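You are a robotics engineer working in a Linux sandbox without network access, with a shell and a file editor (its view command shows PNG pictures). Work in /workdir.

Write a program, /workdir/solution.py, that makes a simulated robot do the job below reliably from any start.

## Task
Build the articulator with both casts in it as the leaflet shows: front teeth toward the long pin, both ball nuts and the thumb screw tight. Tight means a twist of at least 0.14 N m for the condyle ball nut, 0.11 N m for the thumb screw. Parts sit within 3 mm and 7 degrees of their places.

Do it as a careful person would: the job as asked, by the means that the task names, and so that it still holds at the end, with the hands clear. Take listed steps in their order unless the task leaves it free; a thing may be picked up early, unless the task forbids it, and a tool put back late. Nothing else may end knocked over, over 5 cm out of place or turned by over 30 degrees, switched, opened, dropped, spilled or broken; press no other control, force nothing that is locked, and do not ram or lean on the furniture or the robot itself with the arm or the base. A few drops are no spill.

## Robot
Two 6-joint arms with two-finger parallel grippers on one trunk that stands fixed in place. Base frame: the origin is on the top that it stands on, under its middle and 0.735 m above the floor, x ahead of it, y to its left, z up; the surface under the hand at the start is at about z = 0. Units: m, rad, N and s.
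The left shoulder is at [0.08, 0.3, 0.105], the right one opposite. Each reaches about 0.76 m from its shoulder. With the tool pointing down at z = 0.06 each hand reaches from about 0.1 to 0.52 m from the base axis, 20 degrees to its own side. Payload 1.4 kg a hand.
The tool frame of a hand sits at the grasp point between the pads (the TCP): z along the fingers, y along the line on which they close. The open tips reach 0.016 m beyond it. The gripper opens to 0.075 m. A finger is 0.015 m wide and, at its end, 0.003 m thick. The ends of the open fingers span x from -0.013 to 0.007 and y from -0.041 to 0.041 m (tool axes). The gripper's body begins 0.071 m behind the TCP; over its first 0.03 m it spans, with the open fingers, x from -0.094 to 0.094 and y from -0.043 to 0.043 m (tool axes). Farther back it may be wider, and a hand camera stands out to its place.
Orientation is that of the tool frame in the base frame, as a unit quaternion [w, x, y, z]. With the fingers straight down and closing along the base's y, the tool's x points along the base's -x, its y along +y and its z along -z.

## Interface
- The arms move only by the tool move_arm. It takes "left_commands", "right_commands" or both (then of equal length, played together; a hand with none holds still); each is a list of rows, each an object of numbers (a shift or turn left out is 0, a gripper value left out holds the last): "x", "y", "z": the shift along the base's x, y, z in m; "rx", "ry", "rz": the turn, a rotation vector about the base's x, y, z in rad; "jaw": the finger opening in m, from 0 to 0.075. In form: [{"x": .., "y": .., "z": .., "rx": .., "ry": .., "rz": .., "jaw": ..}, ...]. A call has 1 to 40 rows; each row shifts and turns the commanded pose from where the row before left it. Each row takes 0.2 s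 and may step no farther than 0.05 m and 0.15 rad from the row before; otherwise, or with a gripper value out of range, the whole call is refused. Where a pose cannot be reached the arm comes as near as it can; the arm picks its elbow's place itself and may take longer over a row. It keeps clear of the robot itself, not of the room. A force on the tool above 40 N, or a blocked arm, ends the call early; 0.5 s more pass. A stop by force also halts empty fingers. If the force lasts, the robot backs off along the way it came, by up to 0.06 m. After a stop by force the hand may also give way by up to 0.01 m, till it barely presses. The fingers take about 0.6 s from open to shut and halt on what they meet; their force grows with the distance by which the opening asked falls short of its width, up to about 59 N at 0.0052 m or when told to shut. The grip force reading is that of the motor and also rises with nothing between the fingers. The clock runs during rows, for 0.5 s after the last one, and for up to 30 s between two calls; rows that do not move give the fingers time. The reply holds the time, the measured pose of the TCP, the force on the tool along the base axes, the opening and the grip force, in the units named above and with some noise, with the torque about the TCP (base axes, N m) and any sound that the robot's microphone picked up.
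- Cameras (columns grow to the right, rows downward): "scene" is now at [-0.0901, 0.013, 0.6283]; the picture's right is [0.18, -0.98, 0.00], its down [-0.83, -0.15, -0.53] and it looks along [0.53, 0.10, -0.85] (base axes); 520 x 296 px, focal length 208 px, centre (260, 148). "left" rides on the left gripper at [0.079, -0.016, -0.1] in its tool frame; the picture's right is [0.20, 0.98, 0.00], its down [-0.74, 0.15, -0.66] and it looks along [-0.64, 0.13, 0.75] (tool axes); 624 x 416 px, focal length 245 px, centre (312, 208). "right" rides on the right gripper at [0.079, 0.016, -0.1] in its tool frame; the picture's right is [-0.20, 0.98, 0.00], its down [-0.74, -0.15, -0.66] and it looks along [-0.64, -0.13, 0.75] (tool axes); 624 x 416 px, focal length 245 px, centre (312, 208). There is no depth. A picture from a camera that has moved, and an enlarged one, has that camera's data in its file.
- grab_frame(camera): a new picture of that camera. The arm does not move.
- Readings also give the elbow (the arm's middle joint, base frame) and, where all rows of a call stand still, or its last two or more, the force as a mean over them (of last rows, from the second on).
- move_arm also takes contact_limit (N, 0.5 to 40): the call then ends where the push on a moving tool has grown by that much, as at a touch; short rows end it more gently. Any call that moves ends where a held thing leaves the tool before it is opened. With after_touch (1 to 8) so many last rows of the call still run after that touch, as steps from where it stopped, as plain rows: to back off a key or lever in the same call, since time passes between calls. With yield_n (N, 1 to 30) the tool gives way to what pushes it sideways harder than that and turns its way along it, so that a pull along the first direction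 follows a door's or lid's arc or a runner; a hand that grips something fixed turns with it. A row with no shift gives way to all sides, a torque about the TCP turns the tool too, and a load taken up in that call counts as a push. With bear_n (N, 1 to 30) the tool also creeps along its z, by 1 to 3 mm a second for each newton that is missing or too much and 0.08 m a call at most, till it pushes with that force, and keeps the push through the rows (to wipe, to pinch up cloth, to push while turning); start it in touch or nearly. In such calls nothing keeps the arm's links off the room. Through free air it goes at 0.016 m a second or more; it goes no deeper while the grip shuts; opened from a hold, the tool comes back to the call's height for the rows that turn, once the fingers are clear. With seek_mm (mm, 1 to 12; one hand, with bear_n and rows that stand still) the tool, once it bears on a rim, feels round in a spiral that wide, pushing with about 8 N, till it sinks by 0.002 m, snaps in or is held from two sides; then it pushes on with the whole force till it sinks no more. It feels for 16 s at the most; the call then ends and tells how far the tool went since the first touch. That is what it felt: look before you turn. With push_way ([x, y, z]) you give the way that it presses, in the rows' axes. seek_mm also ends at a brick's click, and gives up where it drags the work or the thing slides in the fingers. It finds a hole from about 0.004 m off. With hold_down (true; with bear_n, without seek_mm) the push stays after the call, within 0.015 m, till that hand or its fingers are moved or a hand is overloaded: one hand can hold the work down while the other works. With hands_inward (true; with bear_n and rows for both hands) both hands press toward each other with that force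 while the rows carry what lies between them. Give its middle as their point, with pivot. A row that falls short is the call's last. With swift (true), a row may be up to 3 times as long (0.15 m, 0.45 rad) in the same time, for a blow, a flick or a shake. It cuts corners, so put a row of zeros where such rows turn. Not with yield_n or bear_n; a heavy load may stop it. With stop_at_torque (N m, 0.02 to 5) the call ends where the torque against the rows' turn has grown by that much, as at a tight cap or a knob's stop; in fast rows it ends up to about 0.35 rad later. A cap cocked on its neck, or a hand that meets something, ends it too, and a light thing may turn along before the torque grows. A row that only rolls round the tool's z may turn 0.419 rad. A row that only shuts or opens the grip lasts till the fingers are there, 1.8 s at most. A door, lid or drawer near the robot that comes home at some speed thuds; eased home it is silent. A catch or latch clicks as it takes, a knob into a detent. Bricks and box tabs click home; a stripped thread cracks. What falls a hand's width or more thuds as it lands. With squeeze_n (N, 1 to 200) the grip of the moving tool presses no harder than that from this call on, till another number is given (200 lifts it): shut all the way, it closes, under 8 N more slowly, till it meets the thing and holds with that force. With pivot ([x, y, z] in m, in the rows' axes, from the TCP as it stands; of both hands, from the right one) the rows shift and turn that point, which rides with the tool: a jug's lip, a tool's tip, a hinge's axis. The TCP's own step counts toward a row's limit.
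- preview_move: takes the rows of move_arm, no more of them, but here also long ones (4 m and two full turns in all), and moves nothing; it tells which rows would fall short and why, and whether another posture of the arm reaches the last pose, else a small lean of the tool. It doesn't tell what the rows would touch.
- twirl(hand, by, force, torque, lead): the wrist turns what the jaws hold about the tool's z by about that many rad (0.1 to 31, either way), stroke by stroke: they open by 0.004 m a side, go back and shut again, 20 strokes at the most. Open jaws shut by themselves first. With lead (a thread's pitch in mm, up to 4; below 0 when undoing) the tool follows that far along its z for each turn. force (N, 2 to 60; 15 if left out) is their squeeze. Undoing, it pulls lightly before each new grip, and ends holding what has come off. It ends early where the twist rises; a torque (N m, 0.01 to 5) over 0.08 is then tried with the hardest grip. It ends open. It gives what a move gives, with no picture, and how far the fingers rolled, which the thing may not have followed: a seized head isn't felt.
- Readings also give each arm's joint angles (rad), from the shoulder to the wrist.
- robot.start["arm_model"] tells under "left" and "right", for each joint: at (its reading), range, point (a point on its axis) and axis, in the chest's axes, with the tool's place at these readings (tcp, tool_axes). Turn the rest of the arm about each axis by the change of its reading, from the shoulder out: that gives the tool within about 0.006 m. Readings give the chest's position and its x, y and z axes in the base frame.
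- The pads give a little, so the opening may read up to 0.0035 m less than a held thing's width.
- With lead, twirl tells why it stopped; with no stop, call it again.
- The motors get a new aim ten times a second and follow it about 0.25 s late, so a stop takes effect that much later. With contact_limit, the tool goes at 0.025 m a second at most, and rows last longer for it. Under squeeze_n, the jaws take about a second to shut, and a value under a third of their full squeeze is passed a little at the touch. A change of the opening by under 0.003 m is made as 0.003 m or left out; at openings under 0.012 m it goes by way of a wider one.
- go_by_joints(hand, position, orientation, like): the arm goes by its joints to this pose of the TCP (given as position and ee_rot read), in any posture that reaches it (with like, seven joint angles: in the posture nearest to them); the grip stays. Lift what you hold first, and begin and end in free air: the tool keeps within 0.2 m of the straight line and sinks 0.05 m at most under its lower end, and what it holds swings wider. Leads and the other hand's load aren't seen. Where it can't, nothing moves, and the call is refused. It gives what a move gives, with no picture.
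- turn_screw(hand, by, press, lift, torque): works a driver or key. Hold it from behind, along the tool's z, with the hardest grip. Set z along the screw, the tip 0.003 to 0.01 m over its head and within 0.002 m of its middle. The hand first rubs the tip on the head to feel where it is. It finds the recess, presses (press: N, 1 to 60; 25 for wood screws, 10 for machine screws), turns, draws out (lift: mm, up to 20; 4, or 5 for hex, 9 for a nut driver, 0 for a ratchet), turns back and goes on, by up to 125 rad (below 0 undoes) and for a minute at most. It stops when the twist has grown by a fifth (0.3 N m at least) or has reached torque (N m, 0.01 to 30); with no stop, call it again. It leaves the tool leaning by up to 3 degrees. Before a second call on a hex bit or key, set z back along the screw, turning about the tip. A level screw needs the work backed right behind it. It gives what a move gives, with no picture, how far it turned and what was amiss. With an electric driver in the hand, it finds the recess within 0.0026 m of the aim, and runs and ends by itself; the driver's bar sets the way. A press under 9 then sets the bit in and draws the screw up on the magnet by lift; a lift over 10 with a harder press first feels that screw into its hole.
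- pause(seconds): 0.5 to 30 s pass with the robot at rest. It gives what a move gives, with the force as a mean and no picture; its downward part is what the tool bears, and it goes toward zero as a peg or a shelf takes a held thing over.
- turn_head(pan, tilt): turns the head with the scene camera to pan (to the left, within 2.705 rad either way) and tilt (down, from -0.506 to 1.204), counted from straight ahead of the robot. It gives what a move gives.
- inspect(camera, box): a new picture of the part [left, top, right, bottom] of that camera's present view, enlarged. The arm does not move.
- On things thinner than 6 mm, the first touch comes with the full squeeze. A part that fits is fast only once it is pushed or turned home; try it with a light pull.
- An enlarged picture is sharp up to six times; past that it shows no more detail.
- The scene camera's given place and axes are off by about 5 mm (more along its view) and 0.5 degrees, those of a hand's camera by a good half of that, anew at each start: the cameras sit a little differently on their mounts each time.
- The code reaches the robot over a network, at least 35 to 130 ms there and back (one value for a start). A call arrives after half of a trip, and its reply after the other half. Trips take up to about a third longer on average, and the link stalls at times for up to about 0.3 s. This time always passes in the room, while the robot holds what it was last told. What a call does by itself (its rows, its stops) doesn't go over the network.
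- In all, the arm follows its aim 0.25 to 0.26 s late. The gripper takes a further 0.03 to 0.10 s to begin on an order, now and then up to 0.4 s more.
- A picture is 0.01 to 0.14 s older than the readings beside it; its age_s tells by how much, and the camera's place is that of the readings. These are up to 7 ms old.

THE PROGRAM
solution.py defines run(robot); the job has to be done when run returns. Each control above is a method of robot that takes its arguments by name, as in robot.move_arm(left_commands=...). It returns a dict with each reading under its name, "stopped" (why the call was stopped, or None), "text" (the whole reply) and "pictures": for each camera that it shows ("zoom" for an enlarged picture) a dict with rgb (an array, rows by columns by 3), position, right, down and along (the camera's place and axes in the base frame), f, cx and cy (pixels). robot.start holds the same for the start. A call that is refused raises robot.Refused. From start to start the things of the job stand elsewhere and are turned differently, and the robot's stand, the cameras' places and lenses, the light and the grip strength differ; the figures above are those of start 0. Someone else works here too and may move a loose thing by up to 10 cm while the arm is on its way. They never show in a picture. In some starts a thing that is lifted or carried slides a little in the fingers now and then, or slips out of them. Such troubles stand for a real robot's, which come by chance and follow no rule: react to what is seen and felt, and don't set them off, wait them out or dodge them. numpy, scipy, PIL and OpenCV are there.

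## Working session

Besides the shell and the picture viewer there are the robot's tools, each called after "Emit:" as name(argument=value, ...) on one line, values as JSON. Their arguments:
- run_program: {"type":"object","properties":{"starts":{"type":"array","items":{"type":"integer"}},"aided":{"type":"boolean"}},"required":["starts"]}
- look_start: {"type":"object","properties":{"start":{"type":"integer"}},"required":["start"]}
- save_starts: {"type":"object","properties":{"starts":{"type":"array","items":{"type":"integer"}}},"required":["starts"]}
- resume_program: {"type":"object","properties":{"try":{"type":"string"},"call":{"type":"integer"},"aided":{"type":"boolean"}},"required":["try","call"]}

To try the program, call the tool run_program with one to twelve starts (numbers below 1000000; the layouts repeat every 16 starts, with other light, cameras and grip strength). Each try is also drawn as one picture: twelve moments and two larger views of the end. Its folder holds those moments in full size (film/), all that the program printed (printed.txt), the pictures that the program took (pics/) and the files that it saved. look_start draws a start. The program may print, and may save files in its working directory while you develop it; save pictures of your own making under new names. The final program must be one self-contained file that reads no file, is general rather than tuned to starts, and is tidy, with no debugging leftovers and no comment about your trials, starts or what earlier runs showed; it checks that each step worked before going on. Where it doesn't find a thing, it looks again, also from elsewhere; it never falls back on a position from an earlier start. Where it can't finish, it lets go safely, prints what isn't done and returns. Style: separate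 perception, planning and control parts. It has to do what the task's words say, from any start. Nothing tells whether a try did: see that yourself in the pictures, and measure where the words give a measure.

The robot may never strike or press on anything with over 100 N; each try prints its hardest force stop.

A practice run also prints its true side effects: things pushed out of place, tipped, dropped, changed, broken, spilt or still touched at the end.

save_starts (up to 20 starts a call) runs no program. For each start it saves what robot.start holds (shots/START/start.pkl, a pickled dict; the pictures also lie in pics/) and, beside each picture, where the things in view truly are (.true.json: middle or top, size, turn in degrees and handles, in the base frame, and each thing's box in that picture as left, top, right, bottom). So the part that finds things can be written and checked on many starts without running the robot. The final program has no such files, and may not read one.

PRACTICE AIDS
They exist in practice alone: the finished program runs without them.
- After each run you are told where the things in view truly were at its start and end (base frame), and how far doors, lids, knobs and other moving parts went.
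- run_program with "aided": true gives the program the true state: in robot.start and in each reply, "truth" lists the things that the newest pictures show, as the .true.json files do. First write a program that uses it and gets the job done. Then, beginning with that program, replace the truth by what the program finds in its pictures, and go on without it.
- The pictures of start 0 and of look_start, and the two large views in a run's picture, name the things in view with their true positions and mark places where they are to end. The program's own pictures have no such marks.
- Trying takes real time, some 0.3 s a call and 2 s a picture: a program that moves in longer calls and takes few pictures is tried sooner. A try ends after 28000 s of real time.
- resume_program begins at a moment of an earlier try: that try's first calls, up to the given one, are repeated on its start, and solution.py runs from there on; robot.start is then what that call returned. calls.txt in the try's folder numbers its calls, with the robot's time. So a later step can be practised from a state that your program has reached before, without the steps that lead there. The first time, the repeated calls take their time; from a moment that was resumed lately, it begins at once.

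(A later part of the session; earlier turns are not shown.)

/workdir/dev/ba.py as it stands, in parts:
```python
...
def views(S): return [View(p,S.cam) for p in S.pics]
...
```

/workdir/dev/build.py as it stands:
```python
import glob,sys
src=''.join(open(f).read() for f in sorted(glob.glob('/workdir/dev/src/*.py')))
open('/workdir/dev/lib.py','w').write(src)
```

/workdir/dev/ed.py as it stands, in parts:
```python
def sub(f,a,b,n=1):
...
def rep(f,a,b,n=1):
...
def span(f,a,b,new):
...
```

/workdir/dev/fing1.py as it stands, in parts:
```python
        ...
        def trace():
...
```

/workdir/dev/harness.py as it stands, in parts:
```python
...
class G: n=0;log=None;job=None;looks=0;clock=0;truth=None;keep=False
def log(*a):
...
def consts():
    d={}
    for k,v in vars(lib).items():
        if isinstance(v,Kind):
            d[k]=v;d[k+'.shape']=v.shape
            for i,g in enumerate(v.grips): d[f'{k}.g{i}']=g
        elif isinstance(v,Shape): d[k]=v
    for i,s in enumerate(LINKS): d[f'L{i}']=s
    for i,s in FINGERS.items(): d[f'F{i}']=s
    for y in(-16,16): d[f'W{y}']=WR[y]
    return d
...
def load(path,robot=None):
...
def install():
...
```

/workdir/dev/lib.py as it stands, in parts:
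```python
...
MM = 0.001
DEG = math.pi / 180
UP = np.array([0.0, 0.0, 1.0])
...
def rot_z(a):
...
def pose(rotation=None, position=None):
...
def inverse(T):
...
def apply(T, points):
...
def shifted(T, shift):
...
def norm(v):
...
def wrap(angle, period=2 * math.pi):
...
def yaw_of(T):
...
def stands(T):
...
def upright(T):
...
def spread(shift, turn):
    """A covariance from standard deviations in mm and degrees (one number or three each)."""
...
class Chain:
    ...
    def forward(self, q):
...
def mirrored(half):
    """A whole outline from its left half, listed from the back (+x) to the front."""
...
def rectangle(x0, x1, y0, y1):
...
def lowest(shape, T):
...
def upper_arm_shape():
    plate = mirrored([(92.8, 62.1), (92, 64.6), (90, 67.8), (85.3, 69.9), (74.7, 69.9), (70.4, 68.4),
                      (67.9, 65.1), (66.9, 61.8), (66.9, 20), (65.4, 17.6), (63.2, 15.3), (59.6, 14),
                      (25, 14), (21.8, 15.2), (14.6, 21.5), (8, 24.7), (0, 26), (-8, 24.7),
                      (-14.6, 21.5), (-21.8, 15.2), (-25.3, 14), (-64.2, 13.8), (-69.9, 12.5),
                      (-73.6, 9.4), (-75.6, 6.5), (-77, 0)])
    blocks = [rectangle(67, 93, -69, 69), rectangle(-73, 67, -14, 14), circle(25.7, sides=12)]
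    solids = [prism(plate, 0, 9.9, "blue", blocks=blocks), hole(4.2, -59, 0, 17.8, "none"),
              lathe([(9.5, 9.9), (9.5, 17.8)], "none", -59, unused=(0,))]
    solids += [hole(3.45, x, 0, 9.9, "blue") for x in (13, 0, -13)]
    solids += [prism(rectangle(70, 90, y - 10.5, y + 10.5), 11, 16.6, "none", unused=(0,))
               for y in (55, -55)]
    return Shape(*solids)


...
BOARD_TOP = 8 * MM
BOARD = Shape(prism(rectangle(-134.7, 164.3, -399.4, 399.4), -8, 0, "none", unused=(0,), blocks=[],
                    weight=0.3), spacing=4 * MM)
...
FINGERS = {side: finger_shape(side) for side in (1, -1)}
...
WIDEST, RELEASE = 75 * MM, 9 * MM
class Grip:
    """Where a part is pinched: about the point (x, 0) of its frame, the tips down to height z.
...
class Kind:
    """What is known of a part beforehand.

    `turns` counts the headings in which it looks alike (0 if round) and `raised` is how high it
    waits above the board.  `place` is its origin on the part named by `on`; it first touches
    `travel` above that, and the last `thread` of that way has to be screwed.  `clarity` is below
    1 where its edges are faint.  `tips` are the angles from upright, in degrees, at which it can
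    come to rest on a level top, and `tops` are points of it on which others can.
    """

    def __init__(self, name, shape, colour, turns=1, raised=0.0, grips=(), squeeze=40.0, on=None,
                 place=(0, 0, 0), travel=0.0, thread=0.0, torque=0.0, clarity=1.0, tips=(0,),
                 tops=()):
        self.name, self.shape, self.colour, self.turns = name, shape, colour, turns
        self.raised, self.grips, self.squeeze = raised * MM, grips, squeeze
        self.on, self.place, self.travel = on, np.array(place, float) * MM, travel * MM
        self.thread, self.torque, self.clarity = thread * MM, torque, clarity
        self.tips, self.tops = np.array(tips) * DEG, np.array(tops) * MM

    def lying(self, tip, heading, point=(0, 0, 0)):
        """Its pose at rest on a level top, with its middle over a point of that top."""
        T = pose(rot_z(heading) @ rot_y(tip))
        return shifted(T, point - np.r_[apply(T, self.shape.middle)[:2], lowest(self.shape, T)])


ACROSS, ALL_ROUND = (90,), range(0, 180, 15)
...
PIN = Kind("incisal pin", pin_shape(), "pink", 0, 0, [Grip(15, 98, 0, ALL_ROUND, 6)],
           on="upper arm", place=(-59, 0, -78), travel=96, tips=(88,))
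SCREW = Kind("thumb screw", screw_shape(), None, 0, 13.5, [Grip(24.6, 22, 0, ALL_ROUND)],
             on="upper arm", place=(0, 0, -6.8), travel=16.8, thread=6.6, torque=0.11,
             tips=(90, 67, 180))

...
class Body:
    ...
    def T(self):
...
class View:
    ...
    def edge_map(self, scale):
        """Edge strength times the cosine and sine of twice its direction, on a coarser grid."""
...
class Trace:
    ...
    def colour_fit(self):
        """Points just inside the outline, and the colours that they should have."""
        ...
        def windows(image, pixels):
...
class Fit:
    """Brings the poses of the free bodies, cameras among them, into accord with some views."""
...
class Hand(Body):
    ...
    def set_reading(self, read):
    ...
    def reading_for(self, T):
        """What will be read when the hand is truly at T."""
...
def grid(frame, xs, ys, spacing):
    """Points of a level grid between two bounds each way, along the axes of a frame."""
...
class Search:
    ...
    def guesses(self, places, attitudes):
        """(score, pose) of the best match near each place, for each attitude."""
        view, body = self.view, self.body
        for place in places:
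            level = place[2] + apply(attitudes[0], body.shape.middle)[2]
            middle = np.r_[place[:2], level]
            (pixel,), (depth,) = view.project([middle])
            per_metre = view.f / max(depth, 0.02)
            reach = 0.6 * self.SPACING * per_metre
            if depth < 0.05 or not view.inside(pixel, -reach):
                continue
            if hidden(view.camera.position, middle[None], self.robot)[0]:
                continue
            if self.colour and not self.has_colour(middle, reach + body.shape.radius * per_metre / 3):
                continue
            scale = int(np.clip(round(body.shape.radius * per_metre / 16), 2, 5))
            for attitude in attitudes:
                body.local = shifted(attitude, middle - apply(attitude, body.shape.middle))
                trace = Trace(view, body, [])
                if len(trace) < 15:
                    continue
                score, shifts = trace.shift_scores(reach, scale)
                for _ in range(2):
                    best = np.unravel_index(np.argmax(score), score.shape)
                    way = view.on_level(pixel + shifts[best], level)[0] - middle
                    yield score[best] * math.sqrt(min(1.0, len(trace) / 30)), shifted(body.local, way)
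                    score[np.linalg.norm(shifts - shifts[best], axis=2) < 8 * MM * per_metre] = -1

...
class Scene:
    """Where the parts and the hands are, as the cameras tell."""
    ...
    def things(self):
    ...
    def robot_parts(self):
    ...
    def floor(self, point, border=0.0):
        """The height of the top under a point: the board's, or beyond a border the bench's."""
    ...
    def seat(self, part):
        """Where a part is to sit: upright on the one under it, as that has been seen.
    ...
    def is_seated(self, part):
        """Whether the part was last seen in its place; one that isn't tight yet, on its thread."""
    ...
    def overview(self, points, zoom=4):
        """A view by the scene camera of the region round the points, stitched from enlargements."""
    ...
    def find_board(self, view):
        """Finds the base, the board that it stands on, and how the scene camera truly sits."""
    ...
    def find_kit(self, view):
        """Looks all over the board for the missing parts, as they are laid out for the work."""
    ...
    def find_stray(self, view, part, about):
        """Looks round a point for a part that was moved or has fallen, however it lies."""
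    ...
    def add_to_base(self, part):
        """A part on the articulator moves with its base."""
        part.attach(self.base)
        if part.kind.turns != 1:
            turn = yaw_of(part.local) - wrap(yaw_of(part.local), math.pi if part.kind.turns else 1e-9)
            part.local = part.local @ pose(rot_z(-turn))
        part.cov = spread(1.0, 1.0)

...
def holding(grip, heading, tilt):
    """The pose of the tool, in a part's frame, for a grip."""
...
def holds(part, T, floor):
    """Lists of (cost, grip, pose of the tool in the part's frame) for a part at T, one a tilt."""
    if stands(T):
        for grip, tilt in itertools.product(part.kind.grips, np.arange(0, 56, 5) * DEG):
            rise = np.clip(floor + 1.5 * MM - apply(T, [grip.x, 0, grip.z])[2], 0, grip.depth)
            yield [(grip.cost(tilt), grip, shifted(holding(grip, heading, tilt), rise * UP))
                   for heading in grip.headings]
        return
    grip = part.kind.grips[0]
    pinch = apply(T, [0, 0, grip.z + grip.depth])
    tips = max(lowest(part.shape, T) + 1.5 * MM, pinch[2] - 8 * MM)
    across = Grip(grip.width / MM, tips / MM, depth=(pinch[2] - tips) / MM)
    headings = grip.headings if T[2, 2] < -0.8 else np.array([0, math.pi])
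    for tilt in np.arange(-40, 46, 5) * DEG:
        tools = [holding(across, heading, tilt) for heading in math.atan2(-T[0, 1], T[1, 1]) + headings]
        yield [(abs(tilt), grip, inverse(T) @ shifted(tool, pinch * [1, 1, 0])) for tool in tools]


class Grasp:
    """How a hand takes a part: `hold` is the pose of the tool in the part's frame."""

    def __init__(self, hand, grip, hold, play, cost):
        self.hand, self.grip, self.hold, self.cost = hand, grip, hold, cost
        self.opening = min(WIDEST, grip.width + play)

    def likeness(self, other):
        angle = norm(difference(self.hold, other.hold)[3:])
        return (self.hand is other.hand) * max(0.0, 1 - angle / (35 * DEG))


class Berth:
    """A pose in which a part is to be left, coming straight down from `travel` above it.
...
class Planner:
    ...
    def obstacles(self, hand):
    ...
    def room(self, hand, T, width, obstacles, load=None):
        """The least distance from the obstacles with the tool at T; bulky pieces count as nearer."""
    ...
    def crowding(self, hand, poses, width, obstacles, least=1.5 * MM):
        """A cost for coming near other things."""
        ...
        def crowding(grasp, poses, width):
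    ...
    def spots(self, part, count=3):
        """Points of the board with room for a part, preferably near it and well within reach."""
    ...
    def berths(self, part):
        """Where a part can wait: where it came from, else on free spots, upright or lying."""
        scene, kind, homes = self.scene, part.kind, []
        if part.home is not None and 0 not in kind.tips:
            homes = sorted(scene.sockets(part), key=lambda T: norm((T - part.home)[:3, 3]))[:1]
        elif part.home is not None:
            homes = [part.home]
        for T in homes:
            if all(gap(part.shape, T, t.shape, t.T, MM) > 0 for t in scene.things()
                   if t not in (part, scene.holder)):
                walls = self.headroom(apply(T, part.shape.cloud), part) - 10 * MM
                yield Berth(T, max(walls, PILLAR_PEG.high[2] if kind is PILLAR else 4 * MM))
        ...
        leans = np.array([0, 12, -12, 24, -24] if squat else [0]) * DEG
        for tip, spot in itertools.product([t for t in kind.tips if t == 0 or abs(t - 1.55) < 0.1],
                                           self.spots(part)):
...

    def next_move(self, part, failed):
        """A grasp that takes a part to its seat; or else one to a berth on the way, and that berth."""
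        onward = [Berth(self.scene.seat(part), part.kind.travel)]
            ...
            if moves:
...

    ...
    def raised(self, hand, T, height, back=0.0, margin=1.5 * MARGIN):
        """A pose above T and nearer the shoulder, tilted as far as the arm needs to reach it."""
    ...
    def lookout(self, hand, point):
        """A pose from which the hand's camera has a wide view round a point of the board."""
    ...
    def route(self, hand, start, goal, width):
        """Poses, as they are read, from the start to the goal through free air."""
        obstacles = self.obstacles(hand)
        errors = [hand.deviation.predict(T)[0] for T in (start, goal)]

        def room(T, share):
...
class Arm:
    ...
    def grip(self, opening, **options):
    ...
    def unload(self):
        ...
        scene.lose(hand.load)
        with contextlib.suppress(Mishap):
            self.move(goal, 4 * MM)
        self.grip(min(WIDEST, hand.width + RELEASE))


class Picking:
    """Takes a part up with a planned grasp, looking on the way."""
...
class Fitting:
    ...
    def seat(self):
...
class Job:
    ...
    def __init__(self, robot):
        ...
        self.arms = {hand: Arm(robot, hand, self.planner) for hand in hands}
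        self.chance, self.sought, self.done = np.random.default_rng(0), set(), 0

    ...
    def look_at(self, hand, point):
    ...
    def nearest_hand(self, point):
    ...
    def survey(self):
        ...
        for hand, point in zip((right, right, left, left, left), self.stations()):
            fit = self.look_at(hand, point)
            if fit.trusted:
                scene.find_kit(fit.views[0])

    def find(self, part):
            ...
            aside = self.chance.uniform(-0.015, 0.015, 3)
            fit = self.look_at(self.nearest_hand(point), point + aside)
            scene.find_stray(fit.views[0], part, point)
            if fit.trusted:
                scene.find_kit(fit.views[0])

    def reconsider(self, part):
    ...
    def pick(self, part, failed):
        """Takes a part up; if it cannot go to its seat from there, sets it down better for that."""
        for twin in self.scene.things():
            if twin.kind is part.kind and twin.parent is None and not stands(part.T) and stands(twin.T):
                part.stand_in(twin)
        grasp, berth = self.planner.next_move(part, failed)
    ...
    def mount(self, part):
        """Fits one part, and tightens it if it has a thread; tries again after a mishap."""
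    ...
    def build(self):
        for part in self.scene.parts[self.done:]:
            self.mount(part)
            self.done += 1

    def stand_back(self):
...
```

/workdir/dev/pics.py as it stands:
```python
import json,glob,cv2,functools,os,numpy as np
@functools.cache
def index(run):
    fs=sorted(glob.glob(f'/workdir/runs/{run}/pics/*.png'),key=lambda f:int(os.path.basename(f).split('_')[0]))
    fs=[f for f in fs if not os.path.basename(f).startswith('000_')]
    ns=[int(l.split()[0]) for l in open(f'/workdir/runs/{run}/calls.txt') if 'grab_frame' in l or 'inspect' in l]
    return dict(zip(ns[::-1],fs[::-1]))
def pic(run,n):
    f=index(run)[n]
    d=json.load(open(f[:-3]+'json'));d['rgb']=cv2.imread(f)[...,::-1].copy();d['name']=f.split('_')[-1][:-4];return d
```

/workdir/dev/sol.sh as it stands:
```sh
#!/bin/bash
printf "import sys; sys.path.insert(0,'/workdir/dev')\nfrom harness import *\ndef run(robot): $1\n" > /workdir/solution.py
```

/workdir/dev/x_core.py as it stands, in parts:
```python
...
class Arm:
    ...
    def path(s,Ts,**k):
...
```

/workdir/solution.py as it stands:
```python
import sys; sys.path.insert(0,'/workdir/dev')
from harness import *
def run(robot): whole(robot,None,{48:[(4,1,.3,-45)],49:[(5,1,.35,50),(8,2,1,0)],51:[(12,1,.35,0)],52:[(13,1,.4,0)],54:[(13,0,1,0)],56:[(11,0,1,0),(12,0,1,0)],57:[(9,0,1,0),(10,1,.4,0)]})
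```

```bash
cd /workdir/dev; export OMP_NUM_THREADS=1 OPENBLAS_NUM_THREADS=1
python3 - <<'E'
from ed import *
span('h_plan','''    grip = part.kind.grips[0]
    pinch = apply(T''','\n\nclass Grasp','''    for grip, tilt in itertools.product(part.kind.grips[:1] + part.kind.shanks,
                                        np.arange(-40, 46, 5) * DEG):
        pinch = apply(T, [0, 0, grip.z + grip.depth])
        tips = max(lowest(part.shape, T) + 1.5 * MM, pinch[2] - 8 * MM)
        across = Grip(grip.width / MM, tips / MM, depth=(pinch[2] - tips) / MM)
        square = math.atan2(-T[0, 1], T[1, 1])
        tools = [shifted(holding(across, square + heading, tilt), pinch * [1, 1, 0])
                 for heading in (grip.headings if T[2, 2] < -0.8 else (0, math.pi))]
        yield [(abs(tilt) + 2 * (grip in part.kind.shanks), grip, inverse(T) @ tool)
               for tool in tools]
''')
rep('c_parts','''                 tops=()):''','''                 tops=(), shanks=()):''')
rep('c_parts','''        self.raised, self.grips, self.squeeze = raised * MM, grips, squeeze
''','''        self.raised, self.squeeze = raised * MM, squeeze
        self.grips, self.shanks = list(grips), list(shanks)
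''')
rep('c_parts','''and `tops` are points of it on which others can.
''','''and `tops` are points of it on which others can.  `shanks` are
    further grips for when it lies.
''')
rep('c_parts','''travel=96, tips=(88,))''','''travel=96, tips=(88,),
           shanks=[Grip(7.8, z, 0, ALL_ROUND) for z in (70, 40)])''')
rep('c_parts','''tips=(90, 67, 180))''','''tips=(90, 67, 180), shanks=[Grip(5.8, 2, 0, ALL_ROUND)])''')
sub('harness.py','enumerate(v.grips)','enumerate(v.grips+v.shanks)')
E
python3 build.py; python3 /tmp/t2.py 1
```

```text
screw 215 head in holder frame [-53 20 12] left 5 -2.4 right 7 -2.0 None
pin 62 head in holder frame [35 -29 -1] left 0 0.0 right 89 25.0 (0.04, np.float64(4.265679629164841), False)
pin 152 head in holder frame [8 -54 -1] left 0 0.0 right 36 25.0 (0.04, np.float64(7.572574145097377), True)
pin 242 head in holder frame [-55 -71 6] left 3 0.9 right 2 -11.1 None
pin 88 head in holder frame [-31 2 7] left 14 5.1 right 77 16.1 (0.04, np.float64(6.504002273589653), True)
pin 133 head in holder frame [-32 -33 -1] left 10 -0.4 right 91 23.8 (0.04, np.float64(7.993857450341635), True)
```

```bash
cd /workdir/dev; cat src/a_geometry.py src/e_hand.py; awk 'length>100 {print FILENAME": "FNR": "$0}' src/*.py; python3 -m pyflakes lib.py 2>&1 | head
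```

```text
"""Builds the dental articulator of the leaflet, with both casts in it.

The file has five parts: geometry, the shapes of the parts, perception, planning and control.
The job itself, step by step, stands at the end.  Lengths are in metres, except in the shape
tables, which are in millimetres.
"""
import contextlib
import itertools
import math

import cv2
import numpy as np
from scipy.linalg import block_diag
from scipy.spatial import ConvexHull
from scipy.spatial.distance import cdist
from scipy.spatial.transform import Rotation

cv2.setNumThreads(1)

# =============================================================================================
# Geometry
# =============================================================================================

MM = 0.001
DEG = math.pi / 180
UP = np.array([0.0, 0.0, 1.0])
DOWN = np.diag([-1.0, 1.0, -1.0])


def rot(vector):
    return cv2.Rodrigues(np.asarray(vector, float))[0]


def rotvec(matrix):
    return Rotation.from_matrix(matrix).as_rotvec()


def rot_x(a):
    c, s = math.cos(a), math.sin(a)
    return np.array([[1, 0, 0], [0, c, -s], [0, s, c]])


def rot_y(a):
    c, s = math.cos(a), math.sin(a)
    return np.array([[c, 0, s], [0, 1, 0], [-s, 0, c]])


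def rot_z(a):
    c, s = math.cos(a), math.sin(a)
    return np.array([[c, -s, 0], [s, c, 0], [0, 0, 1]])


def pose(rotation=None, position=None):
    T = np.eye(4)
    if rotation is not None:
        T[:3, :3] = rotation
    if position is not None:
        T[:3, 3] = position
    return T


def inverse(T):
    return pose(T[:3, :3].T, -T[:3, :3].T @ T[:3, 3])


def apply(T, points):
    return np.asarray(points, float) @ T[:3, :3].T + T[:3, 3]


def shifted(T, shift):
    return pose(T[:3, :3], T[:3, 3] + shift)


def turned(T, vector, about):
    """T turned by a rotation vector about a point, both in T's parent frame."""
    R = rot(vector)
    return pose(R @ T[:3, :3], about + R @ (T[:3, 3] - about))


def step(twist):
    """The pose of a twist (shift, rotation vector)."""
    return pose(rot(twist[3:]), twist[:3])


def twist_of(T):
    return np.r_[T[:3, 3], rotvec(T[:3, :3])]


def difference(A, B):
    """The shift and turn, along the parent's axes, that take pose A to pose B."""
    return np.r_[B[:3, 3] - A[:3, 3], rotvec(B[:3, :3] @ A[:3, :3].T)]


def moved(T, change):
    """The pose that differs from T by a shift and turn along the parent's axes."""
    return pose(rot(change[3:]) @ T[:3, :3], T[:3, 3] + change[:3])


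def norm(v):
    return float(np.linalg.norm(v))


def unit(v):
    return v / np.maximum(np.linalg.norm(v, axis=-1, keepdims=True), 1e-12)


def wrap(angle, period=2 * math.pi):
    return (angle + period / 2) % period - period / 2


def yaw_of(T):
    return math.atan2(T[1, 0] - T[0, 1], T[0, 0] + T[1, 1])


def lean_of(T):
    return math.acos(min(1.0, max(-1.0, T[2, 2])))


def stands(T):
    return lean_of(T) < 35 * DEG


def upright(T):
    return pose(rot_z(yaw_of(T)), T[:3, 3])


def spread(shift, turn):
    """A covariance from standard deviations in mm and degrees (one number or three each)."""
    return np.diag(np.r_[np.ones(3) * shift * MM, np.ones(3) * turn * DEG] ** 2)


def recast(cov, rotation):
    """The covariance of a twist, along axes that are turned by the rotation."""
    both = np.kron(np.eye(2), rotation)
    return both.T @ cov @ both


def carried(cov, T):
    """The covariance of a twist of a frame, as that of the twist of its child at T."""
    back = inverse(T)
    A = np.kron(np.eye(2), back[:3, :3])
    A[:3, 3:] = np.cross(back[:3, 3], back[:3, :3].T).T
    return A @ cov @ A.T


def between(A, B, share):
    return moved(A, share * difference(A, B))


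def tool_axes(heading, tilt):
    """Fingers down and closing level, then tilted to point toward the heading."""
    return rot_z(heading) @ rot_y(-tilt) @ DOWN


class Chain:
    """The kinematics of one arm, with the elbow up."""

    LOWEST = np.array([-2.5, -1.53, 0.035, -1.536, -1.53, -2.059])
    HIGHEST = np.array([2.5, 2.05, 3.05, 1.536, 1.53, 2.059])
    SHOULDER, UPPER_ARM, WRIST = 0.02, 0.264, 0.074
    FOREARM = np.array([0.245, 0.0, 0.06])
    TOOL = np.array([-0.044, 0.0, -0.1663])
    HAND_BALLS = np.array([[0.082, -0.018, -0.129, 0.066], [-0.029, -0.005, -0.071, 0.12]])

    def __init__(self, foot):
        self.foot = np.asarray(foot, float)

    def frames(self, q):
        """The poses of the shoulder, the upper arm, the forearm and the tool."""
        shoulder = pose(rot_z(q[0]), self.foot)
        upper = shoulder @ pose(rot_y(q[1]), [self.SHOULDER, 0, 0])
        fore = upper @ pose(rot_y(q[2] - math.pi / 2), [0, 0, self.UPPER_ARM])
        wrist = fore @ pose(rot_y(q[3] - math.pi / 2), self.FOREARM)
        flange = wrist @ pose(rot_x(q[4]) @ rot_z(q[5]), [0, 0, -self.WRIST])
        return shoulder, upper, fore, flange @ pose(DOWN, self.TOOL)

    def forward(self, q):
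        return self.frames(q)[-1]

    def joints(self, T):
        """The joint angles for a pose of the tool; too far away, those of the stretched arm."""
        R = T[:3, :3] @ DOWN
        x, y, z = T[:3, 3] - R @ self.TOOL - self.foot
        swing = math.atan2(y, x)
        M = rot_z(-swing) @ R
        pitch = math.atan2(M[0, 2], M[2, 2])
        out = math.hypot(x, y) - self.SHOULDER + self.WRIST * math.sin(pitch)
        up = z + self.WRIST * math.cos(pitch)
        span, upper, fore = math.hypot(out, up), self.UPPER_ARM, math.hypot(*self.FOREARM)
        bend = (upper ** 2 + span ** 2 - fore ** 2) / (2 * upper * span)
        lift = math.atan2(out, up) - math.acos(min(1.0, bend))
        slope = (math.atan2(out - upper * math.sin(lift), up - upper * math.cos(lift))
                 + math.atan2(self.FOREARM[2], self.FOREARM[0]))
        return np.array([swing, lift, slope - lift, pitch + math.pi - slope,
                         -math.asin(min(1.0, max(-1.0, M[1, 2]))), math.atan2(M[1, 0], M[1, 1])])

    def margin(self, T):
        """How far, in rad, the joints stay from their limits and the elbow from straight.

        Each centimetre between the hand and the upper arm counts as 0.1 rad.
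        """
        q = self.joints(T)
        balls = self.HAND_BALLS * [1, np.sign(self.foot[1]), 1, 1]
        centres = apply(inverse(self.frames(q)[1]) @ T, balls[:, :3])
        centres[:, 2] -= np.clip(centres[:, 2], 0.013, self.UPPER_ARM)
        room = (np.linalg.norm(centres, axis=1) - balls[:, 3]).min()
        return min((q - self.LOWEST).min(), (self.HIGHEST - q).min(), q[2] - 0.55, 10 * room)

    def jacobian(self, q):
        T = self.forward(q)
        return np.array([difference(T, self.forward(q + 1e-4 * e)) for e in np.eye(6)]).T / 1e-4


def camera_pose(picture):
    u, _, vt = np.linalg.svd(np.c_[picture["right"], picture["down"], picture["along"]])
    return pose(u @ vt, picture["position"])


def tool_pose(reply, side):
    w, x, y, z = reply[side + "_ee_rot"]
    return pose(Rotation.from_quat([x, y, z, w]).as_matrix(), reply[side + "_position"])


class Deviation:
    """Learns, as a Gaussian process, how a hand's true pose differs from the one that is read."""

    USUAL = np.array([0.0, 0.0, 1.8, 1.1, 0.0, 0.0])
    SMOOTH, SMOOTH_RANGE = spread(2.5, 0.5), 0.8
    DRIFT, DRIFT_RANGE = spread(0.8, 0.25), 0.5
    NOISE = spread(0.15, 0.04)
    MEMORY = 36

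    def __init__(self, chain):
        self.chain, self.seen, self.travel = chain, [], 0.0
        self.inverse = self.weights = None

    def describe(self, read):
        """The effects of joint offsets and gains, and of offsets in the base and in the tool."""
        q = self.chain.joints(read)
        J = self.chain.jacobian(q)
        effects = np.c_[J * 1.0 * DEG, J * (q - self.USUAL) * 0.7 * DEG, np.sqrt(spread(4, 1.8)),
                        np.kron(np.eye(2), read[:3, :3]) @ np.sqrt(spread(1.5, 0.8))]
        return effects, q, self.travel

    def kernel(self, these, those):
        (A, qa, ta), (B, qb, tb) = ([np.array(x) for x in zip(*side)] for side in (these, those))
        apart = (((qa[:, None] - qb) * [1, 1, 1, 1, 1, 0.5]) ** 2).sum(2)
        return (np.concatenate(A) @ np.concatenate(B).T
                + np.kron(np.exp(-0.5 * apart / self.SMOOTH_RANGE ** 2), self.SMOOTH)
                + np.kron(np.exp(-np.abs(ta[:, None] - tb) / self.DRIFT_RANGE), self.DRIFT))

    def learn(self, read, true, cov):
        self.seen.append((self.describe(read), difference(read, true), cov + self.NOISE))
        if len(self.seen) > self.MEMORY:
            q = np.array([s[0][1] for s in self.seen])
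            apart = np.linalg.norm(q[:, None] - q, axis=2) + 9 * np.tril(np.ones((len(q),) * 2))
            del self.seen[int(np.argmin(apart[:-4].min(1)))]
        places, errors, noises = zip(*self.seen)
        self.inverse = np.linalg.inv(self.kernel(places, places) + block_diag(*noises))
        self.weights = self.inverse @ np.concatenate(errors)

    def predict(self, read):
        here = [self.describe(read)]
        cov = self.kernel(here, here) + self.NOISE
        if not self.seen:
            return np.zeros(6), cov
        across = self.kernel(here, [s[0] for s in self.seen])
        return across @ self.weights, cov - across @ self.inverse @ across.T


class Hand(Body):
    """A gripper at its true pose, with its fingers, its camera and what it holds."""

    def __init__(self, side, start):
        super().__init__(side)
        self.side = side
        base_axis = start["arm_model"][side]["point"][0]
        self.chain = Chain([base_axis[0], base_axis[1], start["chest position"][2]])
        self.deviation = Deviation(self.chain)
        self.read = tool_pose(start, side)
        self.stated_mount = inverse(self.read) @ camera_pose(start["pictures"][side])
        self.fingers = [Body(side, shape, parent=self) for side, shape in FINGERS.items()]
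        self.wrist = Body("wrist", wrist_shape(self.stated_mount[1, 3] / MM), parent=self)
        self.links = [Body("link", shape) for shape in LINKS]
        self.camera = Camera(self.stated_mount.copy(), spread(3, 0.3), self, self.links)
        self.load, self.load_width, self.width = None, 0.0, 0.0
        self.update(start)

    def update(self, reply):
        self.width = reply[self.side + "_grip_width"]
        for finger in self.fingers:
            finger.local = pose(None, [0, finger.name * self.width / 2, 0])
        self.set_reading(tool_pose(reply, self.side))

    def set_reading(self, read):
        q = self.chain.joints(read)
        self.deviation.travel += norm(q - self.chain.joints(self.read)) + 0.002
        self.read = read
        for link, frame in zip(self.links, self.chain.frames(q)):
            link.local = frame
        error, cov = self.deviation.predict(read)
        self.local = moved(read, error)
        self.cov = recast(cov, self.local[:3, :3])

    def error_near(self, point):
        """The usual difference from the read to the true pose, for work at about this point."""
        heading = math.atan2(*(point - self.chain.foot)[1::-1])
        read = pose(tool_axes(heading, 20 * DEG), point + 30 * MM * UP)
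        return self.deviation.predict(read)[0]

    def reading_for(self, T):
        """What will be read when the hand is truly at T."""
        read = moved(T, difference(self.local, self.read))
        for _ in range(2):
            read = moved(T, -self.deviation.predict(read)[0])
        return read
src/c_parts.py: 95:     plate = mirrored([(92.8, 62.1), (92, 64.6), (90, 67.8), (85.3, 69.9), (74.7, 69.9), (70.4, 68.4),
src/c_parts.py: 96:                       (67.9, 65.1), (66.9, 61.8), (66.9, 20), (65.4, 17.6), (63.2, 15.3), (59.6, 14),
src/d_tracker.py: 259:         score = np.einsum("pijk,pk->ij", windows(self.view.edge_map(scale), self.pixels[pick]), double)
src/d_tracker.py: 393:         """The support for a body's pose, where a crease that doesn't show tells little against it."""
src/d_tracker.py: 397:             weight = body.shape.weight[trace.index] * np.where(trace.outline, 1, 0.3 + 0.7 * support)
src/f_search.py: 63:             if self.colour and not self.has_colour(middle, reach + body.shape.radius * per_metre / 3):
src/f_search.py: 75:                     yield score[best] * math.sqrt(min(1.0, len(trace) / 30)), shifted(body.local, way)
src/f_search.py: 98:             astray = np.linalg.norm((places - apply(body.T, body.shape.middle))[:, :2], axis=1).min()
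src/g_scene.py: 85:         return BOARD_TOP * bool(((BOARD.low[:2] - border < flat) & (flat < BOARD.high[:2] + border)).all())
src/g_scene.py: 106:         top = 2.2 * MM + (0.0 if part.tight else part.kind.thread - 0.5 * MM * bool(part.kind.thread))
src/g_scene.py: 208:         fit = Fit([view], [base, board], [base] + self.robot_parts(), [base, board, self.head]).run()
src/g_scene.py: 232:         return [upright(self.holder.T) @ pose(None, [0, y * MM, part.kind.raised]) for y in (25, -25)]
src/g_scene.py: 240:             places += [apply(t.T, top) for t in self.things() if t is not part for top in t.kind.tops]
src/g_scene.py: 387:         return fit.trusted and fit.verdicts.get(part, (0, 0))[0] >= self.CONFIRMED * part.kind.clarity
src/g_scene.py: 391:         if not part.handled and part.home is not None and norm((part.home - part.T)[:3, 3]) < 10 * MM:
src/g_scene.py: 406:             turn = yaw_of(part.local) - wrap(yaw_of(part.local), math.pi if part.kind.turns else 1e-9)
src/h_plan.py: 111:         """The least distance from the obstacles with the tool at T; bulky pieces count as nearer."""
src/h_plan.py: 176:         """The best grasp that takes a part from a pose to a berth, unlike the failed ones, if any."""
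src/h_plan.py: 247:                 yield Berth(kind.lying(tip, yaw_of(scene.board.T) + heading, spot + level), 4 * MM, leans)
src/h_plan.py: 250:         """A grasp that takes a part to its seat; or else one to a berth on the way, and that berth."""
src/h_plan.py: 280:                 free = cost < 2.2 and self.crowding(hand, [shifted(T, drop)], WIDEST / 2, things) < 2.2
src/h_plan.py: 321:             ends = [(FINGERS[1], T)] + ([(hand.load.shape, T @ hand.load.local)] if hand.load else [])
src/h_plan.py: 334:                 need = min([20 * MM] + [free + 0.25 * norm((way[k] - T)[:3, 3]) for T, free in ends])
src/i_arm.py: 125:         way = [shifted(hand.T, -down * UP) for down in np.linspace(0, fall, 2 + int(abs(fall) / (2 * MM)))]
src/i_arm.py: 126:         goal = next((T for T in way if self.planner.room(hand, T, hand.width, things, hand.load) < MM),
src/i_fit.py: 154:         return lowest(self.part.shape, self.part.T) - lowest(self.part.shape, self.seat() @ self.landing)
src/i_screw.py: 38:         above = self.arm.planner.raised(self.hand, self.hand.reading_for(goal), goal[2, 3] + 35 * MM)
src/i_screw.py: 65:         """Shuts the fingers at the start of the stroke, undoing first what friction has added up."""
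src/j_job.py: 95:             if twin.kind is part.kind and twin.parent is None and not stands(part.T) and stands(twin.T):
python3.13: No module named pyflakes
```

```bash
cd /workdir/dev; python3 - <<'E'
from ed import *
span('c_parts','    plate = mirrored([(92.8, 62.1)','    blocks = [rectangle(67','''    plate = mirrored([(92.8, 62.1), (92, 64.6), (90, 67.8), (85.3, 69.9), (74.7, 69.9),
                      (70.4, 68.4), (67.9, 65.1), (66.9, 61.8), (66.9, 20), (65.4, 17.6),
                      (63.2, 15.3), (59.6, 14), (25, 14), (21.8, 15.2), (14.6, 21.5), (8, 24.7),
                      (0, 26), (-8, 24.7), (-14.6, 21.5), (-21.8, 15.2), (-25.3, 14),
                      (-64.2, 13.8), (-69.9, 12.5), (-73.6, 9.4), (-75.6, 6.5), (-77, 0)])
''')
rep('d_tracker','''        score = np.einsum("pijk,pk->ij", windows(self.view.edge_map(scale), self.pixels[pick]), double)
        inner, outer, colour = (a[pick] for a in self.colour_fit())
        score /= len(nx)
''','''        edges = windows(self.view.edge_map(scale), self.pixels[pick])
        score = np.einsum("pijk,pk->ij", edges, double) / len(nx)
        inner, outer, colour = (a[pick] for a in self.colour_fit())
''')
rep('d_tracker','''"""The support for a body's pose, where a crease that doesn't show tells little against it."""''','''"""The support for a body's pose; a crease that doesn't show tells little against it."""''')
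rep('d_tracker','''            weight = body.shape.weight[trace.index] * np.where(trace.outline, 1, 0.3 + 0.7 * support)
''','''            telling = np.where(trace.outline, 1, 0.3 + 0.7 * support)
            weight = body.shape.weight[trace.index] * telling
''')
rep('f_search','''            reach = 0.6 * self.SPACING * per_metre
''','''            reach, radius = 0.6 * self.SPACING * per_metre, body.shape.radius * per_metre
''')
rep('f_search','reach + body.shape.radius * per_metre / 3','reach + radius / 3')
rep('f_search','round(body.shape.radius * per_metre / 16)','round(radius / 16)')
rep('f_search','''                for _ in range(2):
                    best =''','''                score *= math.sqrt(min(1.0, len(trace) / 30))
                for _ in range(2):
                    best =''')
rep('f_search','yield score[best] * math.sqrt(min(1.0, len(trace) / 30)),','yield score[best],')
rep('f_search','''            astray = np.linalg.norm((places - apply(body.T, body.shape.middle))[:, :2], axis=1).min()''',
'''            astray = cdist(places[:, :2], [apply(body.T, body.shape.middle)[:2]]).min()''')
rep('g_scene','''        return BOARD_TOP * bool(((BOARD.low[:2] - border < flat) & (flat < BOARD.high[:2] + border)).all())''',
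'''        beyond = np.maximum(BOARD.low[:2] - flat, flat - BOARD.high[:2]).max()
        return BOARD_TOP if beyond < border else 0.0''')
rep('g_scene','''        top = 2.2 * MM + (0.0 if part.tight else part.kind.thread - 0.5 * MM * bool(part.kind.thread))''',
'''        top = part.kind.thread + 1.7 * MM if part.kind.thread and not part.tight else 2.2 * MM''')
rep('g_scene','''        fit = Fit([view], [base, board], [base] + self.robot_parts(), [base, board, self.head]).run()
''','''        fit = Fit([view], [base, board], [base] + self.robot_parts(), [base, board, self.head])
        fit.run()
''')
rep('g_scene','''        return [upright(self.holder.T) @ pose(None, [0, y * MM, part.kind.raised]) for y in (25, -25)]''',
'''        holder = upright(self.holder.T)
        return [holder @ pose(None, [0, y * MM, part.kind.raised]) for y in (25, -25)]''')
rep('g_scene','''            places += [apply(t.T, top) for t in self.things() if t is not part for top in t.kind.tops]''',
'''            places += [apply(thing.T, top) for thing in self.things() if thing is not part
                       for top in thing.kind.tops]''')
rep('g_scene','''        return fit.trusted and fit.verdicts.get(part, (0, 0))[0] >= self.CONFIRMED * part.kind.clarity''',
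'''        share, _ = fit.verdicts.get(part, (0, 0))
        return fit.trusted and share >= self.CONFIRMED * part.kind.clarity''')
rep('g_scene','''        if not part.handled and part.home is not None and norm((part.home - part.T)[:3, 3]) < 10 * MM:
''','''        at_home = part.home is not None and norm((part.home - part.T)[:3, 3]) < 10 * MM
        if at_home and not part.handled:
''')
span('g_scene','        if part.kind.turns != 1:','        part.cov = spread(1.0','''        yaw, turns = yaw_of(part.local), part.kind.turns
        told = wrap(yaw, math.tau / turns) if turns else 0.0
        part.local = part.local @ pose(rot_z(told - yaw))
''')
rep('g_scene','"""A part on the articulator moves with its base."""','"""A part on the articulator moves with its base; of like headings it takes the base\'s."""')
rep('h_plan','"""The least distance from the obstacles with the tool at T; bulky pieces count as nearer."""','"""The least distance from obstacles with the tool at T; bulky pieces count as nearer."""')
rep('h_plan','"""The best grasp that takes a part from a pose to a berth, unlike the failed ones, if any."""','"""The best grasp, if any, that takes a part from a pose to a berth; failed ones cost."""')
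span('h_plan','        for tip, spot in itertools.product([t for t','\n    def next_move','''        tips = [tip for tip in kind.tips if tip == 0 or abs(tip - math.pi / 2) < 5 * DEG]
        for tip, spot in itertools.product(tips, self.spots(part)):
            count = 8 if tip else 5 if kind.turns else 1
            point = spot + (0 if tip else part.shape.low[2]) * UP
            for turn in np.array([0, 45, -45, 90, -90, 135, -135, 180])[:count] * DEG:
                yield Berth(kind.lying(tip, yaw_of(scene.board.T) + turn, point), 4 * MM, leans)
''')
rep('h_plan','"""A grasp that takes a part to its seat; or else one to a berth on the way, and that berth."""','"""A grasp that takes a part to its seat; else one to a berth on the way, and that berth."""')
rep('h_plan','''                free = cost < 2.2 and self.crowding(hand, [shifted(T, drop)], WIDEST / 2, things) < 2.2
                run = run[-17:] + [heading] if free else []''','''                if cost < 2.2:
                    cost = self.crowding(hand, [shifted(T, drop)], WIDEST / 2, things)
                run = run[-17:] + [heading] if cost < 2.2 else []''')
rep('h_plan','''            ends = [(FINGERS[1], T)] + ([(hand.load.shape, T @ hand.load.local)] if hand.load else [])
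            return min(self.room(hand, T, width, obstacles, hand.load),
                       0.5 * (min(lowest(*end) for end in ends) - BOARD_TOP))''','''            low = min(lowest(FINGERS[1], T), lowest(load.shape, T @ load.local) if load else 1.0)
            return min(self.room(hand, T, width, obstacles, load), 0.5 * (low - BOARD_TOP))''')
rep('h_plan','''        obstacles = self.obstacles(hand)
        errors''','''        obstacles, load = self.obstacles(hand), hand.load
        errors''')
rep('h_plan','''                need = min([20 * MM] + [free + 0.25 * norm((way[k] - T)[:3, 3]) for T, free in ends])
                lack = max(lack, need - room(way[k], k / len(way)))''','''                need = min(free + 0.25 * norm((way[k] - T)[:3, 3]) for T, free in ends)
                lack = max(lack, min(need, 20 * MM) - room(way[k], k / len(way)))''')
rep('i_arm','''        way = [shifted(hand.T, -down * UP) for down in np.linspace(0, fall, 2 + int(abs(fall) / (2 * MM)))]
        goal = next((T for T in way if self.planner.room(hand, T, hand.width, things, hand.load) < MM),
                    way[-1])
''','''        for down in np.linspace(0, fall, 2 + int(abs(fall) / (2 * MM))):
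            goal = shifted(hand.T, -down * UP)
            if self.planner.room(hand, goal, hand.width, things, hand.load) < MM:
                break
''')
rep('i_fit','''        return lowest(self.part.shape, self.part.T) - lowest(self.part.shape, self.seat() @ self.landing)''',
'''        shape = self.part.shape
        return lowest(shape, self.part.T) - lowest(shape, self.seat() @ self.landing)''')
rep('i_screw','''        above = self.arm.planner.raised(self.hand, self.hand.reading_for(goal), goal[2, 3] + 35 * MM)
''','''        read = self.hand.reading_for(goal)
        above = self.arm.planner.raised(self.hand, read, goal[2, 3] + 35 * MM)
''')
rep('i_screw','"""Shuts the fingers at the start of the stroke, undoing first what friction has added up."""','"""Shuts the fingers at the start of the stroke, after mending any drift of the hand."""')
rep('j_job','''        for twin in self.scene.things():
            if twin.kind is part.kind and twin.parent is None and not stands(part.T) and stands(twin.T):
''','''        for twin in (t for t in self.scene.things() if t.kind is part.kind and t.parent is None):
            if stands(twin.T) and not stands(part.T):
''')
rep('j_job','self.chance, self.sought, self.done = np.random.default_rng(0), set(), 0','self.chance, self.sought = np.random.default_rng(0), set()')
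rep('j_job','''        for part in self.scene.parts[self.done:]:
            self.mount(part)
            self.done += 1
''','''        for part in self.scene.parts:
            self.mount(part)
''')
rep('j_job','''            fit = self.look_at(hand, point)
            if fit.trusted:
                scene.find_kit(fit.views[0])
''','''            with contextlib.suppress(Mishap):
                fit = self.look_at(hand, point)
                if fit.trusted:
                    scene.find_kit(fit.views[0])
''')
rep('j_job','''            fit = self.look_at(self.nearest_hand(point), point + aside)
            scene.find_stray(fit.views[0], part, point)
            if fit.trusted:
                scene.find_kit(fit.views[0])
''','''            with contextlib.suppress(Mishap):
                fit = self.look_at(self.nearest_hand(point), point + aside)
                scene.find_stray(fit.views[0], part, point)
                if fit.trusted:
                    scene.find_kit(fit.views[0])
''')
E
python3 build.py; awk 'length>100 {print FILENAME": "FNR": "$0}' src/*.py; python3 - <<'E'
import ast,re,collections
s=open('/workdir/dev/lib.py').read();t=ast.parse(s);c=collections.Counter(re.findall(r'\w+',s))
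for n in ast.walk(t):
    if isinstance(n,(ast.FunctionDef,ast.ClassDef)) and c[n.name]<2: print('unused def',n.name)
    if isinstance(n,ast.Attribute) and isinstance(n.ctx,ast.Store) and len(re.findall(r'\.'+n.attr+r'\b',s))<2: print('attr',n.attr)
    if isinstance(n,ast.Name) and isinstance(n.ctx,ast.Store) and c[n.id]<2: print('name',n.id)
    if isinstance(n,ast.FunctionDef):
        st={x.id for x in ast.walk(n) if isinstance(x,ast.Name) and isinstance(x.ctx,ast.Store)}|{a.arg for a in n.args.args}
        ld={x.id for x in ast.walk(n) if isinstance(x,ast.Name) and isinstance(x.ctx,ast.Load)}
        if st-ld-{'_','self'}: print(n.name,st-ld-{'_','self'})
E
sed -n 1,60p src/b_solids.py
```

```text
unused def __len__


# =============================================================================================
# Shapes
# =============================================================================================

def circle(radius, x=0.0, y=0.0, sides=40):
    a = np.arange(sides) * 2 * math.pi / sides
    return np.c_[x + radius * np.cos(a), y + radius * np.sin(a)]


def mirrored(half):
    """A whole outline from its left half, listed from the back (+x) to the front."""
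    half = np.asarray(half, float)
    return np.r_[half, (half[half[:, 1] > 0.1] * [1, -1])[::-1]]


def rectangle(x0, x1, y0, y1):
    return np.array([[x1, y0], [x1, y1], [x0, y1], [x0, y0]], float)


def hull_planes(points):
    """Rows (normal, offset) of the convex hull; inside, normal . p + offset is negative."""
    planes = ConvexHull(points).equations
    return planes[np.unique(planes.round(5), axis=0, return_index=True)[1]]


class Solid:
    """A stack of level outlines, bottom first, as the edges that a picture may show of it.

    Each edge has the normals of its two faces.  Creases show from anywhere, other edges only as
    outline; if it is `shaded`, its sides look darker than its top.  `unused` lists the levels
    whose edges are too vague to be measured.  `blocks` are the convex pieces that stand for it
    where it hides or obstructs other things: outlines, or lists of its corners.
    """

    def __init__(self, levels, colour, unused=(), blocks=None, sides=True, creases=True,
                 shaded=True, weight=1.0):
        V = np.array([np.c_[outline, np.full(len(outline), z)] for outline, z in levels]) * MM
        ahead = np.roll(V, -1, axis=1)
        faces = unit(np.cross(ahead[1:] - V[:-1], V[1:] - ahead[:-1]))
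        caps = np.broadcast_to(UP, (1,) + V.shape[1:])
        below, above = np.r_[-caps, faces], np.r_[faces, caps]
        used = [k for k in range(len(V)) if k not in unused and k - len(V) not in unused]
        groups = [(V[used], ahead[used], above[used], below[used])]
        if sides:
            groups.append((V[:-1], V[1:], faces, np.roll(faces, 1, axis=1)))
        self.edges = np.concatenate([np.stack(g, 2).reshape(-1, 4, 3) for g in groups])
        n1, n2 = self.edges[:, 2], self.edges[:, 3]
        self.crease = ((n1 * n2).sum(1) < 0.8) & (n1[:, 2] - n2[:, 2] > 0.3) & creases
        self.colour, self.weight, self.shaded = colour, weight, shaded
        if blocks is None:
            self.blocks = [V[:, ::max(1, V.shape[1] // 10)].reshape(-1, 3)]
        else:
            self.blocks = [V[:, b].reshape(-1, 3) if isinstance(b, list) else
                           np.r_[np.c_[b, np.full(len(b), levels[0][1])],
                                 np.c_[b, np.full(len(b), levels[-1][1])]] * MM for b in blocks]


class Rim:
```

```bash
cd /workdir/dev; export OMP_NUM_THREADS=1 OPENBLAS_NUM_THREADS=1; ./sol.sh "whole(robot,None,{63:[(3,1,.3,-45)],64:[(4,1,.25,40)],65:[(13,1,.15,0)],66:[(13,1,.4,0)],67:[(12,1,.15,0)],68:[(1,1,.28,0),(6,1,.3,0)],69:[(8,1,.4,0),(9,1,.5,0),(11,1,.35,0)],70:[(2,1,.3,0),(5,1,.3,0),(13,1,.25,30)]})"; cat ../solution.py; python3 t_find.py 022_start60 | tail -3; ls t_*.py
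cat > /tmp/t3.py <<'E'
import sys;sys.path.insert(0,'/workdir/dev')
from harness import *
from pics import pic,index
os.chdir('/tmp');install();G.log=sys.stdout
run='022_start61'
class R:
    n=3
    def grab_frame(s,camera): s.n+=1;return {'pictures':{camera:pic(run,s.n)}}
    def inspect(s,camera,box): s.n+=1;return {'pictures':{'zoom':pic(run,s.n)}}
n=int([l for l in open(f'/workdir/runs/{run}/log.txt') if 'checkpoint' in l][0].split()[0])
r=R();J,_,_=load(f'/workdir/runs/{run}/ck/{n:04d}.pkl',r);old=J.scene
S=Scene(r,old.hands)
for h in S.hands: h.set_reading(h.chain.forward(Job.PARK[h.side]))
v=S.overview(grid(np.eye(4),*S.WORK_AREA,.2));print(S.find_board(v));S.find_kit(v)
print([(p.name,round(norm(p.position-o.position)*1e3)) for p,o in zip(S.parts,old.parts) if p.pose_known])
for p in old.parts[:3]+old.parts[6:8]:
    p.local=p.local@pose(rot_z(2.5));old.add_to_base(p);print(p.name,round(yaw_of(p.local)/DEG),old.is_seated(p))
h=old.hands[0];print(len(J.planner.route(h,h.read,J.planner.lookout(h,old.base.position),.07)),old.floor(old.base.position),old.floor(np.zeros(3)))
E
python3 /tmp/t3.py
```

```text
import sys; sys.path.insert(0,'/workdir/dev')
from harness import *
def run(robot): whole(robot,None,{63:[(3,1,.3,-45)],64:[(4,1,.25,40)],65:[(13,1,.15,0)],66:[(13,1,.4,0)],67:[(12,1,.15,0)],68:[(1,1,.28,0),(6,1,.3,0)],69:[(8,1,.4,0),(9,1,.5,0),(11,1,.35,0)],70:[(2,1,.3,0),(5,1,.3,0),(13,1,.25,30)]})
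711 0s   verified [0.99 1.00] [373 342 9] [-.0 -.0 1.0]
711 0s   search wax bite [1.00 1.00 1.00] True [373 342 15][-.0 -.0 1.0]
   1s
t_find.py
t_lie.py
t_plan.py
t_scene.py
t_search.py
t_self.py
t_self2.py
t_self3.py
t_sw.py
t_ua.py
t_uc.py
True
0 0s   search pillar [.64 .64 .62] False 
[('pillar', 1), ('cross bar', 1), ('ball nut', 1), ('ball nut', 1), ('incisal table', 1), ('lower plate', 1), ('lower cast', 1), ('wax bite', 0), ('upper cast', 1), ('upper plate', 0), ('upper arm', 1), ('incisal pin', 1), ('thumb screw', 1)]
pillar 0 False
pillar 0 False
cross bar -37 False
lower plate -37 False
lower cast 143 False
35 0.008 0.0
```

```bash
cd /workdir; cat solution.py; ls runs | tail -5; wc -l dev/lib.py; cd dev; python3 build.py; python3 -c "import lib"
```

```text
import sys; sys.path.insert(0,'/workdir/dev')
from harness import *
def run(robot): whole(robot,None,{63:[(3,1,.3,-45)],64:[(4,1,.25,40)],65:[(13,1,.15,0)],66:[(13,1,.4,0)],67:[(12,1,.15,0)],68:[(1,1,.28,0),(6,1,.3,0)],69:[(8,1,.4,0),(9,1,.5,0),(11,1,.35,0)],70:[(2,1,.3,0),(5,1,.3,0),(13,1,.25,30)]})
022_start57
022_start59
022_start60
022_start61
022_start62
2615 dev/lib.py
```

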